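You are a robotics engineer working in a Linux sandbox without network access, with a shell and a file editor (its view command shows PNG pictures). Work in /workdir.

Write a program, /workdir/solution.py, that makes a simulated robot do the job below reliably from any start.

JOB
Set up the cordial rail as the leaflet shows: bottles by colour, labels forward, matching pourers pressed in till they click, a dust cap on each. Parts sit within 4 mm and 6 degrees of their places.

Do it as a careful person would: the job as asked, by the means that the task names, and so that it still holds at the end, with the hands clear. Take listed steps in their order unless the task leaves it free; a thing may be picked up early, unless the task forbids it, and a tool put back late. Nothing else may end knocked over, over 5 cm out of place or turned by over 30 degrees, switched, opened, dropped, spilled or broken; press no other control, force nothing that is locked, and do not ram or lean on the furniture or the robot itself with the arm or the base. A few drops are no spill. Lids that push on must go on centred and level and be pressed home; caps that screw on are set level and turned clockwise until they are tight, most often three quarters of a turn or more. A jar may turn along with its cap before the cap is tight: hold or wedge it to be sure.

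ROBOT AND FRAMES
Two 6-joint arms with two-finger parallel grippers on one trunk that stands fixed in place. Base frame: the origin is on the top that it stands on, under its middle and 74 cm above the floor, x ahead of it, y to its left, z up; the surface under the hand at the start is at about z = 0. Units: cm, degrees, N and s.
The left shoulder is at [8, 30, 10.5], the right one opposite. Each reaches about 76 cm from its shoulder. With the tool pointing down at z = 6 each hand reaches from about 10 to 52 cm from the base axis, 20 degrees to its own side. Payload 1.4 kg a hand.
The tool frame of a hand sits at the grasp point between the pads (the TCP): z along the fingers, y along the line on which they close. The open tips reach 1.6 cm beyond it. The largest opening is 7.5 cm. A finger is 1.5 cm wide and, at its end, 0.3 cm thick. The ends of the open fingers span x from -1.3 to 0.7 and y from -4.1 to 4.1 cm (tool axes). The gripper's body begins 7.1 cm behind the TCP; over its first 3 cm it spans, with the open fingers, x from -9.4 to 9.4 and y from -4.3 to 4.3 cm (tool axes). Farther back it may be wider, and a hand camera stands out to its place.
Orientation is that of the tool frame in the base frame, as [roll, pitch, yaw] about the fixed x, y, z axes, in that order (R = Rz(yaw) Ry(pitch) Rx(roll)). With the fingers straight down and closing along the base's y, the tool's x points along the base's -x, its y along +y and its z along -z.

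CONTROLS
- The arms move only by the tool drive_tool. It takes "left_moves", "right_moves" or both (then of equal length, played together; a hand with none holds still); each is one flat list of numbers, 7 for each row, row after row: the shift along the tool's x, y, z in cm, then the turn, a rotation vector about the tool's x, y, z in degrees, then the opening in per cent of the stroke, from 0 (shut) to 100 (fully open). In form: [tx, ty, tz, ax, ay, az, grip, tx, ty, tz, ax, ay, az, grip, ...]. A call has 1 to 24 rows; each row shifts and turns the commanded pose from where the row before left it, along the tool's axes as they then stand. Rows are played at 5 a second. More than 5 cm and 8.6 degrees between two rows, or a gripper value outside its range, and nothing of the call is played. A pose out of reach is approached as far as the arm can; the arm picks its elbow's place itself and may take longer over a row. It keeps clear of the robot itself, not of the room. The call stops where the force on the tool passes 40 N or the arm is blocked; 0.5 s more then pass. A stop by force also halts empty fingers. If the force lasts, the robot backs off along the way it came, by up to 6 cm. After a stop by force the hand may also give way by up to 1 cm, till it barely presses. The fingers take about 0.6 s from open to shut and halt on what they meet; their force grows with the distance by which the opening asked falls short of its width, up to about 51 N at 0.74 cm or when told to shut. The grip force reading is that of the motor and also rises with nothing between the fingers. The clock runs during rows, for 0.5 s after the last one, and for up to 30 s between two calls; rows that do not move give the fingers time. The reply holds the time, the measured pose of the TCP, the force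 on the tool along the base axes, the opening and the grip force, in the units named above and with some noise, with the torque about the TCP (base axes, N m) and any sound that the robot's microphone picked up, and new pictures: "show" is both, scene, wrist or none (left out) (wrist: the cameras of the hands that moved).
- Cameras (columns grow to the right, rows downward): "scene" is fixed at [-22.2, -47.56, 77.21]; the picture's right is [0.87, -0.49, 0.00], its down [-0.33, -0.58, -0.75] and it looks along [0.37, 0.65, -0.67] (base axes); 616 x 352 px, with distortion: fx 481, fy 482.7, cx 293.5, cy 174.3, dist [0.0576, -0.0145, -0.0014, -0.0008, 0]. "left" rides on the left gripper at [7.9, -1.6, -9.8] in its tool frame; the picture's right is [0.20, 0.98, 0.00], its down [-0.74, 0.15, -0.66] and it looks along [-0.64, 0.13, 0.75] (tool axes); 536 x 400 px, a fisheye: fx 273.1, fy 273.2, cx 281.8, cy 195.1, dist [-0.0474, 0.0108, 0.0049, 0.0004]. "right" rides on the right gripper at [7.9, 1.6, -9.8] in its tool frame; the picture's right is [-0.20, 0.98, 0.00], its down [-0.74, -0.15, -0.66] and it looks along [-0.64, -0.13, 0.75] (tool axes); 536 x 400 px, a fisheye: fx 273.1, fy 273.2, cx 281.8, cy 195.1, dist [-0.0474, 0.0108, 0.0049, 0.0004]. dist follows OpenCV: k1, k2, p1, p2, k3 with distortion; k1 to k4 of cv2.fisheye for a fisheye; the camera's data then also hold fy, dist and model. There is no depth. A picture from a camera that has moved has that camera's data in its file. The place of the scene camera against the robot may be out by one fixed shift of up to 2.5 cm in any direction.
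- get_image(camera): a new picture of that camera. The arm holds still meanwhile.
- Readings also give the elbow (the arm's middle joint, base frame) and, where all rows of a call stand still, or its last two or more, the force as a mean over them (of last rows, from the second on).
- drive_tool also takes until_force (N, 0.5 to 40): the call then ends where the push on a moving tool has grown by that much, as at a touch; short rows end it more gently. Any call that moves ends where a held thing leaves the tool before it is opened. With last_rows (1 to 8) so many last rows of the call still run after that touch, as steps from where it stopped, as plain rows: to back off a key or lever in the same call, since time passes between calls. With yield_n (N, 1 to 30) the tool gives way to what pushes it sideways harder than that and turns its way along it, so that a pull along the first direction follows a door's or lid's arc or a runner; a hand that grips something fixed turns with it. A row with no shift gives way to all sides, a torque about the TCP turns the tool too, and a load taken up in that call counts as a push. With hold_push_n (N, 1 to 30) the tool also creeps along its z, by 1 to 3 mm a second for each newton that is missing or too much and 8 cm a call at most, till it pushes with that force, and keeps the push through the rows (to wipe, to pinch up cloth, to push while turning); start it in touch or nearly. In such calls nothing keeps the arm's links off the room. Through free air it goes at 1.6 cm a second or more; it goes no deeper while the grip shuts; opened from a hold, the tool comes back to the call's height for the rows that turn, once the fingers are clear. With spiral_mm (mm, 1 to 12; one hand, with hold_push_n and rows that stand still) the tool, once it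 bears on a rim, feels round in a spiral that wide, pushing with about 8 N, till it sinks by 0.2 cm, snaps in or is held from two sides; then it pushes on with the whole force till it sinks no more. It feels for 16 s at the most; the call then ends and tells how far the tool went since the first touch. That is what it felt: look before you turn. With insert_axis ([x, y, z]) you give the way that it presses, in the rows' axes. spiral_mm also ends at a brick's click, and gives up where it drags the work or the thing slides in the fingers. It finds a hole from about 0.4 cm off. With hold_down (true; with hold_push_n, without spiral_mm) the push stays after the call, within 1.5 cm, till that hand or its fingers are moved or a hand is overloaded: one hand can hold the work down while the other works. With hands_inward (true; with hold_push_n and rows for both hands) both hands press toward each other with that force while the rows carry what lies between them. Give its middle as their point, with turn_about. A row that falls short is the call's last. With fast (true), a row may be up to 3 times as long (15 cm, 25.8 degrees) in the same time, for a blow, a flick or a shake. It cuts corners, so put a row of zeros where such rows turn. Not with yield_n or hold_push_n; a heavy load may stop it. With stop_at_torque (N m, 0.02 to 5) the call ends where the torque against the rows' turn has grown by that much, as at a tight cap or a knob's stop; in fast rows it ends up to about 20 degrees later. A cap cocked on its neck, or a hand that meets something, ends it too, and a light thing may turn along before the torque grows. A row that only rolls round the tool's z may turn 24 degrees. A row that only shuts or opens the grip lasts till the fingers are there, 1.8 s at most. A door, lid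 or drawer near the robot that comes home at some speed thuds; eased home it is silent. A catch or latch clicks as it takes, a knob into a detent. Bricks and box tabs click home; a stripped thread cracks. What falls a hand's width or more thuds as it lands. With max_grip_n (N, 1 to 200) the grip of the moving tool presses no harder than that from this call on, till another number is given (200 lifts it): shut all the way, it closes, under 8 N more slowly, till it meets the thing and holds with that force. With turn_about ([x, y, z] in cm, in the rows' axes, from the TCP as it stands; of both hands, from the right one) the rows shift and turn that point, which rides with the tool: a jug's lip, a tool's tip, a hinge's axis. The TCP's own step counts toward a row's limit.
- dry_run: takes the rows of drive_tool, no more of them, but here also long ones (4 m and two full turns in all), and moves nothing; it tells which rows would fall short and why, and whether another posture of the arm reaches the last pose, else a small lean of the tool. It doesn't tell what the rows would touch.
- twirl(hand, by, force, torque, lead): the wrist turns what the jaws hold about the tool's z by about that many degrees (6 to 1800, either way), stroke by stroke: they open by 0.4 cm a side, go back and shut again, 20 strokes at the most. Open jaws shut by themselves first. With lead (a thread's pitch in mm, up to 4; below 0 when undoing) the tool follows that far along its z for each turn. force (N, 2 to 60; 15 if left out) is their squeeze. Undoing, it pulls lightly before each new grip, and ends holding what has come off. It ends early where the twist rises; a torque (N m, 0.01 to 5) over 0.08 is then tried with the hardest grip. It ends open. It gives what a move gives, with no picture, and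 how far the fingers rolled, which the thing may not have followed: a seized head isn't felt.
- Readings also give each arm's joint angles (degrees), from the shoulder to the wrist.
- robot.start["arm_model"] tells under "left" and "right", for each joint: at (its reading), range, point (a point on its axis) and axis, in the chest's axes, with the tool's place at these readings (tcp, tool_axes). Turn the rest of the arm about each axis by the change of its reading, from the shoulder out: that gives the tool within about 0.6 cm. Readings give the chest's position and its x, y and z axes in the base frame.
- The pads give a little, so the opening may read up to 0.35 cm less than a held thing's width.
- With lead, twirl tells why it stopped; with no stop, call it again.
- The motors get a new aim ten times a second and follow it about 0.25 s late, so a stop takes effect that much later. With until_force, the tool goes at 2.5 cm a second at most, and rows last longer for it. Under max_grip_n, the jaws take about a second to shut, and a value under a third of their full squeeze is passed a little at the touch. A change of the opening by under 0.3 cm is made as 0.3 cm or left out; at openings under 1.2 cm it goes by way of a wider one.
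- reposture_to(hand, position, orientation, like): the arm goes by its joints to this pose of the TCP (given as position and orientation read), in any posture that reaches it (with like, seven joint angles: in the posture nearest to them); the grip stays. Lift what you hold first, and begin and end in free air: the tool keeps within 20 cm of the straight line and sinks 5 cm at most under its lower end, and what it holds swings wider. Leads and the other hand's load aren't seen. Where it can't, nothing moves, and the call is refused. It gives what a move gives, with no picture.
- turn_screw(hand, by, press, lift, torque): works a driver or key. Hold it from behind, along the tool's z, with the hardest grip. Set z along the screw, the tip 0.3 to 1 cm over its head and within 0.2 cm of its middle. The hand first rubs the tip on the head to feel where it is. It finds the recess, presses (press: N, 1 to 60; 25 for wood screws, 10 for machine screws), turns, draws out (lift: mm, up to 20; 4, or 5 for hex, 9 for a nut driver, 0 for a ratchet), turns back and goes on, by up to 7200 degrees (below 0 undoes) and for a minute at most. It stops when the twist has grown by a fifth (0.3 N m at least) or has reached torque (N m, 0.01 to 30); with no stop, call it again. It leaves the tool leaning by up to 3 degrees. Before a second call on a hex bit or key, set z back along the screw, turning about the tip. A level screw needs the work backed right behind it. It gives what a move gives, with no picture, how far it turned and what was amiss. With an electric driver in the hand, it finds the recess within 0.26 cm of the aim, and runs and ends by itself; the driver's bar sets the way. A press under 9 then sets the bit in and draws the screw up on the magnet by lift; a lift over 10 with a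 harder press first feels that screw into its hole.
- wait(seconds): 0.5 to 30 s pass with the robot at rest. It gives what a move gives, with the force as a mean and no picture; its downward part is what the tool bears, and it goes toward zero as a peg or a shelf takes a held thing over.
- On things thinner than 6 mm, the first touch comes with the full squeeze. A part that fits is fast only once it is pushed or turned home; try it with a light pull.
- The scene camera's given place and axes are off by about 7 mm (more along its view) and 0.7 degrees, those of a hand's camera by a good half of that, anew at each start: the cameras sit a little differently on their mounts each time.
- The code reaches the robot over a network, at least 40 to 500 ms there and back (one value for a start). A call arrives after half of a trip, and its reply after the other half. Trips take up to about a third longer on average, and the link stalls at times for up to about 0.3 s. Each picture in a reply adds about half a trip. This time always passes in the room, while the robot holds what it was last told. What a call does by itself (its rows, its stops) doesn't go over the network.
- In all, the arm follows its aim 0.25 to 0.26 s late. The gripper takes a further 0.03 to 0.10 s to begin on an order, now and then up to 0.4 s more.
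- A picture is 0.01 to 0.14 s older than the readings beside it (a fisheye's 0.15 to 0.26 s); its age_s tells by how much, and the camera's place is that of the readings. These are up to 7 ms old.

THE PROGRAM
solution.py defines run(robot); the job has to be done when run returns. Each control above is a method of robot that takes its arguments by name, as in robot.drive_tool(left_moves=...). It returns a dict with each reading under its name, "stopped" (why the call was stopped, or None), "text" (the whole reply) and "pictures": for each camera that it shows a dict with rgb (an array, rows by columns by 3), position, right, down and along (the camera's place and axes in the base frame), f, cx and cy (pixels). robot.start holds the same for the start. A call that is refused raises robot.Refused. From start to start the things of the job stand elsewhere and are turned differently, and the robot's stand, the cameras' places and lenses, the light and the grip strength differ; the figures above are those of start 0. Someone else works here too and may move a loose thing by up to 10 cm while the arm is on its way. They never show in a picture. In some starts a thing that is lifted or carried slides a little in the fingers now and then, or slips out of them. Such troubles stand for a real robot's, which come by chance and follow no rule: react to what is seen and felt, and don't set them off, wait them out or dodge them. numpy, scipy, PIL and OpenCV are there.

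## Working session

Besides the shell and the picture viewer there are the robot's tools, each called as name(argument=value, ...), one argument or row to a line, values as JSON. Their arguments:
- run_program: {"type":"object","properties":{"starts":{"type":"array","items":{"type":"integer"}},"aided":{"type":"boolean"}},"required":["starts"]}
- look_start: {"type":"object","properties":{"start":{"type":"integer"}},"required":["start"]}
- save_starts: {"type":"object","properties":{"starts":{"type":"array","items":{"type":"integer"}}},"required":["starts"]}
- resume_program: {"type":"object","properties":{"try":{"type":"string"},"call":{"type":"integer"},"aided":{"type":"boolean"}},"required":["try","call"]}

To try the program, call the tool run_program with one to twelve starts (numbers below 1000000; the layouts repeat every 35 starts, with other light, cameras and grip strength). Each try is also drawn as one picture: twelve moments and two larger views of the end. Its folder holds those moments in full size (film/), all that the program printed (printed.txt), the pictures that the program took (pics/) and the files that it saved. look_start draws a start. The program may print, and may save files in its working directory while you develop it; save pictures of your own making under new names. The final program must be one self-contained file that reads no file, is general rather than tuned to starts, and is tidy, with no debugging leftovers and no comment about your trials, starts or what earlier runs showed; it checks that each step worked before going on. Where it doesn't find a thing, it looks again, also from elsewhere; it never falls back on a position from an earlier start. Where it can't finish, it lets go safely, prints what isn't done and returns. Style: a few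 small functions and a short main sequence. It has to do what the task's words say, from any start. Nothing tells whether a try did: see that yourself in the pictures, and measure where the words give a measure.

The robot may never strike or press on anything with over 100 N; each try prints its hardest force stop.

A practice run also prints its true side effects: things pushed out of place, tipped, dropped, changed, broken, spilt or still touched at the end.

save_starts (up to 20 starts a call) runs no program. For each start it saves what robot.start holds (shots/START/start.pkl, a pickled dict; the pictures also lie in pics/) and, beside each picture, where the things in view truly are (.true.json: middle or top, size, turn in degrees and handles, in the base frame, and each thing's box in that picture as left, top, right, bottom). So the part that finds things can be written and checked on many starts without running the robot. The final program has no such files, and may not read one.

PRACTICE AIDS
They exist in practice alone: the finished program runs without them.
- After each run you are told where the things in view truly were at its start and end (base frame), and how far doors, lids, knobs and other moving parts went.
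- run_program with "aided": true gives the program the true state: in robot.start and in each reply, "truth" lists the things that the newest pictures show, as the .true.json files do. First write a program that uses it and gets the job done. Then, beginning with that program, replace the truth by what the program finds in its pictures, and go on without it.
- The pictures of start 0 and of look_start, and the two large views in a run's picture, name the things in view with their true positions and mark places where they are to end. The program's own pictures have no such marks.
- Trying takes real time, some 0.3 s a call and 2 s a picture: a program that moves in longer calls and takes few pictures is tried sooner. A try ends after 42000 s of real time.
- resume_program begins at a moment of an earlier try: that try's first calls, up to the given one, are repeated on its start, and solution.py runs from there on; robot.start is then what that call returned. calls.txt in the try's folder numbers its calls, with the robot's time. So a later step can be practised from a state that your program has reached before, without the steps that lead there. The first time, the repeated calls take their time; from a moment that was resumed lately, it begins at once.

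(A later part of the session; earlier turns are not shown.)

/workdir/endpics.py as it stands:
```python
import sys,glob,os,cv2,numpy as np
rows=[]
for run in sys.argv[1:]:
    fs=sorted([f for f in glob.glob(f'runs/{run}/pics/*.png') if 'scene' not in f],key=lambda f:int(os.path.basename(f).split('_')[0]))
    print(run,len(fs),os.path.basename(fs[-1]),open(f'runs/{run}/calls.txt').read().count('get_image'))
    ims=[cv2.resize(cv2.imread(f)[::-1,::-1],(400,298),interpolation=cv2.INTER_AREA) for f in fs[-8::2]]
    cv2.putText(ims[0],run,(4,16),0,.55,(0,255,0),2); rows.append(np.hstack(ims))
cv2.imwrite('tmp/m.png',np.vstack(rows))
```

run_program(
  starts=[1052,1053,1054,1055,1056,1057,1058,1059,1060],
)

```text
start 1052: the program ran to its end; ended at 3123 s after 1491 calls; force stops 0; side effects: none; picture: runs/057_start1052/film.png
truly, at the start (base frame, cm): cherry cordial bottle middle [47.6, 41.9, 8.3], turned 17.0 degrees; black dust cap middle [23.9, -22.4, 3.4], turned -92.0 degrees; lemon cordial bottle middle [22.6, 11.3, 8.3], turned -112.0 degrees; black dust cap middle [43.7, -36.0, 2.6], turned 9.0 degrees; mint cordial bottle middle [19.7, 35.7, 8.3], turned -81.0 degrees; black dust cap middle [20.3, -21.8, 3.4], turned -80.0 degrees; violet cordial bottle middle [34.2, 34.7, 8.3], turned 32.0 degrees; black dust cap middle [20.3, -35.1, 2.6], turned 85.0 degrees; red pourer middle [29.9, -22.6, 4.8], turned -92.0 degrees; yellow pourer middle [36.1, -16.6, 1.5], turned -135.0 degrees; green pourer middle [32.7, -33.6, 1.5], turned -12.0 degrees; purple pourer middle [42.1, -26.8, 1.5], turned -18.0 degrees; pourer holder middle [27.3, -25.5, 1.5], turned -92.0 degrees; leaflet middle [60.1, -1.5, 13.3], turned -84.0 degrees
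truly, at the end (base frame, cm): cherry cordial bottle middle [35.8, 17.7, 8.8], turned -90.0 degrees; black dust cap middle [36.0, 9.1, 20.8], turned 5.0 degrees; lemon cordial bottle middle [36.0, 9.1, 8.8], turned -89.0 degrees; black dust cap middle [36.1, -7.7, 20.8], turned 60.0 degrees; mint cordial bottle middle [35.9, 0.6, 8.8], turned -90.0 degrees; violet cordial bottle middle [36.2, -7.7, 8.8], turned -90.0 degrees; black dust cap middle [35.9, 0.6, 20.8], turned -153.0 degrees; green pourer middle [35.9, 0.6, 18.8], turned -161.0 degrees; purple pourer middle [36.2, -7.7, 18.8], turned -150.0 degrees
Setback: the red pourer is not where it was
The rail is set up.

start 1053: the program ran to its end; ended at 2537 s after 1353 calls; force stops 0; side effects: none; picture: runs/057_start1053/film.png
truly, at the start (base frame, cm): cherry cordial bottle middle [69.2, 36.3, 8.3], turned -7.0 degrees; black dust cap middle [24.2, 3.0, 2.6], turned -157.0 degrees; lemon cordial bottle middle [53.7, 36.1, 8.3], turned -14.0 degrees; black dust cap middle [8.0, -7.7, 2.6], turned -5.0 degrees; mint cordial bottle middle [59.2, 51.0, 8.3], turned -21.0 degrees; black dust cap middle [23.2, 9.9, 2.6], turned 161.0 degrees; violet cordial bottle middle [63.5, 20.3, 8.3], turned -25.0 degrees; black dust cap middle [11.8, -2.0, 3.4], turned -137.0 degrees; red pourer middle [26.5, -1.5, 1.5], turned -54.0 degrees; yellow pourer middle [33.2, -15.5, 1.5], turned -115.0 degrees; green pourer middle [19.4, -10.0, 4.8], turned -137.0 degrees; purple pourer middle [27.0, -19.1, 1.5], turned 37.0 degrees; pourer holder middle [19.8, -6.1, 1.5], turned -137.0 degrees; leaflet middle [64.6, 0.3, 13.3], turned -136.0 degrees
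truly, at the end (base frame, cm): cherry cordial bottle middle [52.3, 22.3, 8.8], turned -134.0 degrees; black dust cap middle [46.2, 16.5, 20.8], turned -93.0 degrees; lemon cordial bottle middle [46.2, 16.4, 8.8], turned -135.0 degrees; black dust cap middle [34.2, 4.4, 20.8], turned 81.0 degrees; mint cordial bottle middle [40.2, 10.3, 8.8], turned -135.0 degrees; black dust cap middle [40.1, 10.3, 20.8], turned 171.0 degrees; violet cordial bottle middle [34.2, 4.4, 8.8], turned -135.0 degrees; black dust cap middle [52.2, 22.4, 20.8], turned -70.0 degrees; red pourer middle [52.3, 22.3, 18.8], turned 172.0 degrees; yellow pourer middle [46.2, 16.4, 18.8], turned 114.0 degrees; green pourer middle [40.2, 10.3, 18.8], turned -64.0 degrees; purple pourer middle [34.2, 4.4, 18.8], turned -111.0 degrees
The rail is set up.

start 1054: the program ran to its end; ended at 3105 s after 1476 calls; force stops 0; side effects: none; picture: runs/057_start1054/film.png
truly, at the start (base frame, cm): cherry cordial bottle middle [39.7, 37.5, 8.3], turned 5.0 degrees; black dust cap middle [25.7, -29.7, 3.4], turned -90.0 degrees; lemon cordial bottle middle [10.8, 14.4, 8.3], turned 60.0 degrees; black dust cap middle [20.9, -44.9, 2.6], turned 157.0 degrees; mint cordial bottle middle [26.7, 43.2, 8.3], turned 85.0 degrees; black dust cap middle [20.3, -26.9, 3.4], turned -150.0 degrees; violet cordial bottle middle [39.2, 19.1, 8.3], turned 33.0 degrees; black dust cap middle [22.2, -37.9, 3.4], turned 27.0 degrees; red pourer middle [31.7, -29.8, 4.8], turned -90.0 degrees; yellow pourer middle [51.5, -36.6, 1.5], turned -6.0 degrees; green pourer middle [38.2, -46.5, 1.5], turned 103.0 degrees; purple pourer middle [41.8, -39.7, 1.5], turned -178.0 degrees; pourer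 holder middle [29.2, -32.8, 1.5], turned -90.0 degrees; leaflet middle [59.8, -7.9, 13.3], turned -98.0 degrees
truly, at the end (base frame, cm): cherry cordial bottle middle [35.9, 7.7, 8.8], turned -92.0 degrees; black dust cap middle [36.0, -9.2, 20.8], turned -28.0 degrees; black dust cap middle [35.9, -17.5, 20.8], turned -57.0 degrees; mint cordial bottle middle [36.1, -9.2, 8.8], turned -91.0 degrees; black dust cap middle [35.9, 7.7, 20.8], turned -118.0 degrees; violet cordial bottle middle [35.9, -17.5, 8.8], turned -90.0 degrees; black dust cap middle [36.2, -0.7, 20.8], turned 150.0 degrees; red pourer middle [35.9, 7.7, 18.8], turned -68.0 degrees; yellow pourer middle [36.2, -0.7, 18.8], turned -141.0 degrees; green pourer middle [36.1, -9.2, 18.8], turned -150.0 degrees; purple pourer middle [35.9, -17.5, 18.8], turned 121.0 degrees
Setback: a pose is out of reach
The rail is set up.

start 1055: the program ran to its end; ended at 3511 s after 1591 calls; force stops 0; side effects: none; picture: runs/057_start1055/film.png
truly, at the start (base frame, cm): cherry cordial bottle middle [79.7, 22.5, 8.3], turned -27.0 degrees; black dust cap middle [20.3, 3.9, 0.9], turned -45.0 degrees; lemon cordial bottle middle [58.3, 31.7, 8.3], turned 61.0 degrees; black dust cap middle [14.7, -3.2, 3.4], turned -91.0 degrees; mint cordial bottle middle [66.5, 51.9, 8.3], turned -138.0 degrees; black dust cap middle [22.5, 14.0, 2.6], turned 74.0 degrees; violet cordial bottle middle [61.8, 41.4, 8.3], turned -122.0 degrees; black dust cap middle [4.1, -6.8, 0.9], turned -45.0 degrees; red pourer middle [24.1, -2.3, 1.5], turned 138.0 degrees; yellow pourer middle [31.6, -5.7, 1.5], turned 84.0 degrees; green pourer middle [17.5, -11.1, 4.8], turned -135.0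 degrees; purple pourer middle [30.9, -15.5, 1.5], turned 44.0 degrees; pourer holder middle [17.9, -7.2, 1.5], turned -135.0 degrees; leaflet middle [59.5, -1.5, 13.3], turned -138.0 degrees
truly, at the end (base frame, cm): cherry cordial bottle middle [52.0, 22.5, 8.8], turned -132.0 degrees; black dust cap middle [40.3, 10.7, 20.8], turned 172.0 degrees; lemon cordial bottle middle [46.2, 16.5, 8.8], turned -134.0 degrees; black dust cap middle [51.8, 22.5, 20.9], turned -27.0 degrees; mint cordial bottle middle [40.2, 10.6, 8.8], turned -134.0 degrees; black dust cap middle [46.2, 16.5, 20.8], turned 13.0 degrees; violet cordial bottle middle [34.5, 4.5, 8.8], turned -136.0 degrees; black dust cap middle [34.4, 4.6, 20.9], turned 59.0 degrees; red pourer middle [52.0, 22.5, 18.8], turned -105.0 degrees; yellow pourer middle [46.2, 16.5, 18.8], turned -128.0 degrees; green pourer middle [40.2, 10.6, 18.8], turned -68.0 degrees; purple pourer middle [34.5, 4.5, 18.8], turned -126.0 degrees
Setback: the purple pourer is not where it was
Setback: the yellow pourer cannot be set down as it is held
Setback: the right arm fell short
Setback: the right arm fell short
The rail is set up.

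start 1056: the program ran to its end; ended at 2662 s after 1349 calls; force stops 0; side effects: none; picture: runs/057_start1056/film.png
truly, at the start (base frame, cm): cherry cordial bottle middle [51.5, 40.8, 8.3], turned -4.0 degrees; black dust cap middle [27.5, -5.5, 2.6], turned -61.0 degrees; lemon cordial bottle middle [38.6, 38.2, 8.3], turned 175.0 degrees; black dust cap middle [25.2, -35.8, 3.4], turned 56.0 degrees; mint cordial bottle middle [26.4, 40.8, 8.3], turned -92.0 degrees; black dust cap middle [28.4, -14.4, 2.6], turned -122.0 degrees; violet cordial bottle middle [37.5, 25.9, 8.3], turned 64.0 degrees; black dust cap middle [21.4, -40.9, 0.9], turned 19.0 degrees; red pourer middle [40.3, -12.9, 1.5], turned 169.0 degrees; yellow pourer middle [37.5, -23.4, 1.5], turned -103.0 degrees; green pourer middle [28.1, -31.9, 4.8], turned -71.0 degrees; purple pourer middle [33.3, -30.1, 4.8], turned -71.0 degrees; pourer holder middle [24.8, -29.8, 1.5], turned -71.0 degrees; leaflet middle [62.1, 13.2, 13.3], turned -90.0 degrees
truly, at the end (base frame, cm): cherry cordial bottle middle [36.1, 17.6, 8.8], turned -90.0 degrees; black dust cap middle [36.1, 17.6, 20.8], turned -9.0 degrees; lemon cordial bottle middle [36.0, 9.4, 8.8], turned -90.0 degrees; black dust cap middle [35.9, -7.7, 20.8], turned 81.0 degrees; mint cordial bottle middle [35.9, 0.9, 8.8], turned -89.0 degrees; black dust cap middle [35.9, 9.4, 20.9], turned -157.0 degrees; violet cordial bottle middle [36.0, -7.7, 8.8], turned -90.0 degrees; black dust cap middle [35.9, 0.8, 20.8], turned 139.0 degrees; red pourer middle [36.1, 17.6, 18.8], turned -123.0 degrees; yellow pourer middle [36.0, 9.4, 18.8], turned -136.0 degrees; green pourer middle [35.9, 0.9,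 18.8], turned 0.0 degrees; purple pourer middle [36.0, -7.7, 18.8], turned -8.0 degrees
The rail is set up.

start 1057: the program ran to its end; ended at 3382 s after 1570 calls; force stops 0; side effects: none; picture: runs/057_start1057/film.png
truly, at the start (base frame, cm): cherry cordial bottle middle [43.9, 35.1, 8.3], turned -96.0 degrees; black dust cap middle [25.9, -26.9, 3.4], turned -84.0 degrees; lemon cordial bottle middle [18.7, 11.9, 8.3], turned 128.0 degrees; black dust cap middle [24.7, -30.6, 3.4], turned -29.0 degrees; mint cordial bottle middle [27.3, 36.4, 8.3], turned -39.0 degrees; black dust cap middle [20.9, -27.5, 3.4], turned -84.0 degrees; violet cordial bottle middle [43.4, 26.8, 8.3], turned 125.0 degrees; black dust cap middle [8.3, -43.9, 2.6], turned -1.0 degrees; red pourer middle [30.0, -21.2, 1.5], turned 180.0 degrees; yellow pourer middle [37.0, -20.4, 1.5], turned -26.0 degrees; green pourer middle [32.2, -37.7, 1.5], turned 2.0 degrees; purple pourer middle [38.7, -36.5, 1.5], turned -122.0 degrees; pourer holder middle [29.7, -29.6, 1.5], turned -84.0 degrees; leaflet middle [54.1, -2.1, 13.3], turned -86.0 degrees
truly, at the end (base frame, cm): cherry cordial bottle middle [31.0, 12.7, 8.8], turned -92.0 degrees; black dust cap middle [30.8, 12.7, 20.8], turned -66.0 degrees; lemon cordial bottle middle [31.1, 4.1, 8.8], turned -91.0 degrees; black dust cap middle [31.0, -4.1, 20.9], turned 35.0 degrees; mint cordial bottle middle [31.1, -4.2, 8.8], turned -91.0 degrees; black dust cap middle [31.0, 4.1, 20.8], turned -81.0 degrees; violet cordial bottle middle [31.0, -12.7, 8.8], turned -90.0 degrees; black dust cap middle [31.1, -12.6, 20.9], turned 76.0 degrees; red pourer middle [31.0, 12.7, 18.8], turned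 144.0 degrees; yellow pourer middle [31.1, 4.1, 18.8], turned -142.0 degrees; green pourer middle [31.1, -4.2, 18.8], turned -137.0 degrees; purple pourer middle [31.0, -12.7, 18.8], turned 136.0 degrees
Setback: stopped in row 9 (right hand): the held thing left the tool; the commanded pose is now the measured one
Setback: the yellow pourer cannot be set down as it is held
The rail is set up.

start 1058: the program ran to its end; ended at 2961 s after 1506 calls; force stops 0; side effects: none; picture: runs/057_start1058/film.png
truly, at the start (base frame, cm): cherry cordial bottle middle [57.3, 32.0, 8.3], turned 60.0 degrees; black dust cap middle [29.8, -20.3, 3.4], turned 73.0 degrees; lemon cordial bottle middle [22.2, 6.6, 8.3], turned 34.0 degrees; black dust cap middle [22.2, -39.7, 2.6], turned 90.0 degrees; mint cordial bottle middle [27.2, 39.5, 8.3], turned -80.0 degrees; black dust cap middle [26.5, -8.9, 0.9], turned -22.0 degrees; violet cordial bottle middle [46.9, 24.8, 8.3], turned -117.0 degrees; black dust cap middle [23.4, -20.7, 3.4], turned -110.0 degrees; red pourer middle [35.8, -18.9, 4.8], turned -110.0 degrees; yellow pourer middle [43.9, -16.5, 1.5], turned 147.0 degrees; green pourer middle [39.7, -37.2, 1.5], turned 6.0 degrees; purple pourer middle [51.0, -29.3, 1.5], turned -55.0 degrees; pourer holder middle [32.4, -20.8, 1.5], turned -110.0 degrees; leaflet middle [62.1, 4.7, 13.3], turned -91.0 degrees
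truly, at the end (base frame, cm): cherry cordial bottle middle [35.9, 17.8, 8.8], turned -91.0 degrees; black dust cap middle [36.1, 9.1, 20.8], turned 102.0 degrees; lemon cordial bottle middle [36.1, 9.1, 8.8], turned -90.0 degrees; black dust cap middle [35.9, -7.5, 20.8], turned -131.0 degrees; mint cordial bottle middle [36.0, 0.8, 8.8], turned -89.0 degrees; black dust cap middle [36.0, 0.9, 20.8], turned -24.0 degrees; violet cordial bottle middle [35.9, -7.5, 8.8], turned -89.0 degrees; black dust cap middle [35.8, 17.8, 20.8], turned -82.0 degrees; red pourer middle [35.9, 17.8, 18.8], turned -58.0 degrees; yellow pourer middle [36.1, 9.1, 18.8], turned -105.0 degrees; green pourer middle [36.0, 0.8, 18.8], turned -129.0 degrees; purple pourer middle [35.9, -7.5, 18.8], turned -176.0 degrees
The rail is set up.

start 1059: the program ran to its end; ended at 2750 s after 1470 calls; force stops 0; side effects: none; picture: runs/057_start1059/film.png
truly, at the start (base frame, cm): cherry cordial bottle middle [76.0, 29.0, 8.3], turned 130.0 degrees; black dust cap middle [12.7, -6.4, 3.4], turned 179.0 degrees; lemon cordial bottle middle [52.8, 41.3, 8.3], turned 14.0 degrees; black dust cap middle [3.6, -15.3, 0.9], turned -58.0 degrees; mint cordial bottle middle [46.9, 49.0, 8.3], turned -23.0 degrees; black dust cap middle [17.6, 15.8, 2.6], turned -4.0 degrees; violet cordial bottle middle [51.3, 29.6, 8.3], turned 40.0 degrees; black dust cap middle [6.5, -7.8, 3.4], turned -151.0 degrees; red pourer middle [20.8, -7.8, 1.5], turned -23.0 degrees; yellow pourer middle [30.5, -9.9, 1.5], turned 29.0 degrees; green pourer middle [11.9, -17.3, 4.8], turned -151.0 degrees; purple pourer middle [14.6, -22.1, 4.8], turned -151.0 degrees; pourer holder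 middle [13.3, -13.7, 1.5], turned -151.0 degrees; leaflet middle [62.5, -1.7, 13.3], turned -135.0 degrees
truly, at the end (base frame, cm): cherry cordial bottle middle [48.6, 19.0, 8.8], turned -136.0 degrees; black dust cap middle [48.6, 19.0, 20.8], turned -96.0 degrees; lemon cordial bottle middle [42.6, 12.9, 8.8], turned -134.0 degrees; black dust cap middle [30.8, 0.8, 20.8], turned 105.0 degrees; mint cordial bottle middle [36.4, 6.9, 8.8], turned -136.0 degrees; black dust cap middle [42.4, 12.8, 20.9], turned 98.0 degrees; violet cordial bottle middle [30.8, 0.8, 8.8], turned -134.0 degrees; black dust cap middle [36.4, 6.9, 20.8], turned -55.0 degrees; red pourer middle [48.6, 19.0, 18.8], turned -125.0 degrees; yellow pourer middle [42.6, 12.9, 18.8], turned -90.0 degrees; green pourer middle [36.4, 6.9, 18.8], turned -69.0 degrees; purple pourer middle [30.8, 0.8, 18.8], turned -53.0 degrees
Setback: stopped in row 7 (left hand): the held thing left the tool; the commanded pose is now the measured one
Setback: the right hand is held up
The rail is set up.

start 1060: the program ran to its end; ended at 2405 s after 1248 calls; force stops 0; side effects: none; picture: runs/057_start1060/film.png
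truly, at the start (base frame, cm): cherry cordial bottle middle [47.0, 12.6, 8.3], turned -49.0 degrees; black dust cap middle [32.1, -55.6, 3.4], turned 82.0 degrees; lemon cordial bottle middle [25.0, -10.2, 8.3], turned 99.0 degrees; black dust cap middle [15.7, -65.6, 2.6], turned 37.0 degrees; mint cordial bottle middle [32.3, 10.5, 8.3], turned 59.0 degrees; black dust cap middle [24.7, -45.0, 2.6], turned 58.0 degrees; violet cordial bottle middle [45.2, -4.8, 8.3], turned -109.0 degrees; black dust cap middle [21.3, -65.1, 2.6], turned 119.0 degrees; red pourer middle [36.5, -53.0, 4.8], turned -90.0 degrees; yellow pourer middle [47.9, -55.9, 1.5], turned 71.0 degrees; green pourer middle [36.7, -65.3, 1.5], turned -18.0 degrees; purple pourer middle [47.1, -61.8, 1.5], turned 59.0 degrees; pourer holder middle [34.0, -56.0, 1.5], turned -90.0 degrees; scrap tray middle [35.0, 71.0, 1.3], turned -90.0 degrees
truly, at the end (base frame, cm): cherry cordial bottle middle [36.0, -12.4, 8.8], turned -90.0 degrees; black dust cap middle [35.9, -12.5, 20.8], turned 151.0 degrees; lemon cordial bottle middle [35.9, -20.6, 8.8], turned -91.0 degrees; black dust cap middle [36.1, -37.7, 20.9], turned 58.0 degrees; mint cordial bottle middle [36.0, -29.1, 8.8], turned -89.0 degrees; black dust cap middle [35.9, -20.6, 20.8], turned 163.0 degrees; violet cordial bottle middle [36.2, -37.8, 8.8], turned -86.0 degrees; black dust cap middle [36.0, -29.1, 20.8], turned -165.0 degrees; red pourer middle [36.0, -12.4, 18.8], turned -32.0 degrees; yellow pourer middle [35.9, -20.6, 18.8], turned -148.0 degrees; green pourer middle [36.0, -29.1, 18.8], turned -154.0 degrees; purple pourer middle [36.2, -37.8, 18.8], turned 166.0 degrees
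The rail is set up.
```

```bash
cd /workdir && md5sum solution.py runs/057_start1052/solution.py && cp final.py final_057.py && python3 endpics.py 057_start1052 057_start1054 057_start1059
```

```text
67e5c8c16da082b2209f0a0afd084d19  solution.py
67e5c8c16da082b2209f0a0afd084d19  runs/057_start1052/solution.py
057_start1052 338 1562_right.png 336
057_start1054 332 1547_left.png 330
057_start1059 350 1539_left.png 348
```

View /workdir/tmp/m.png

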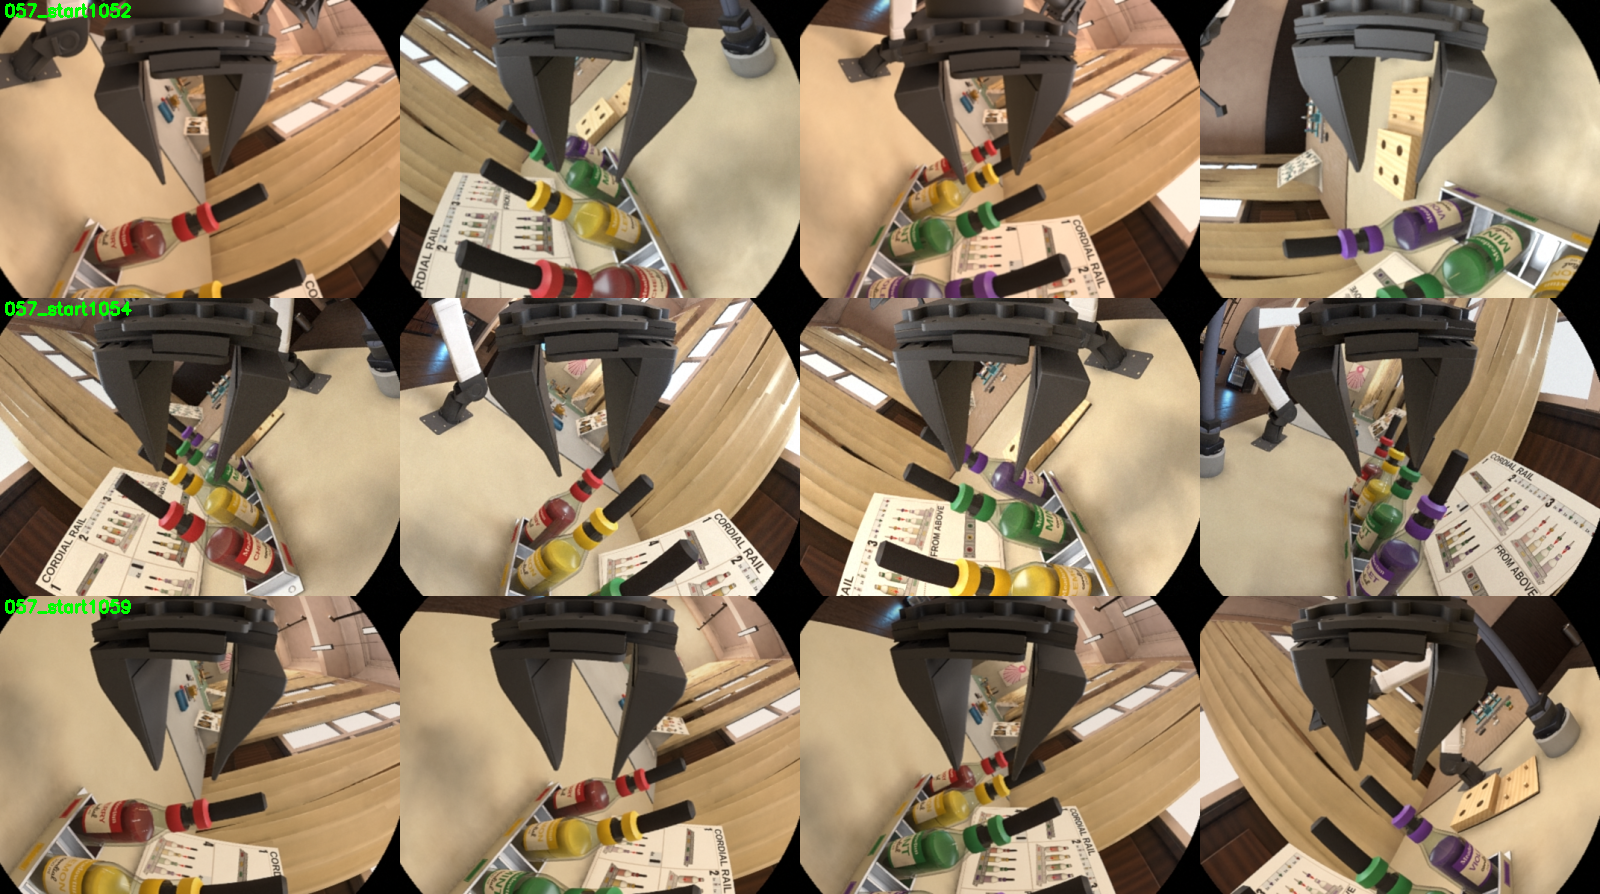

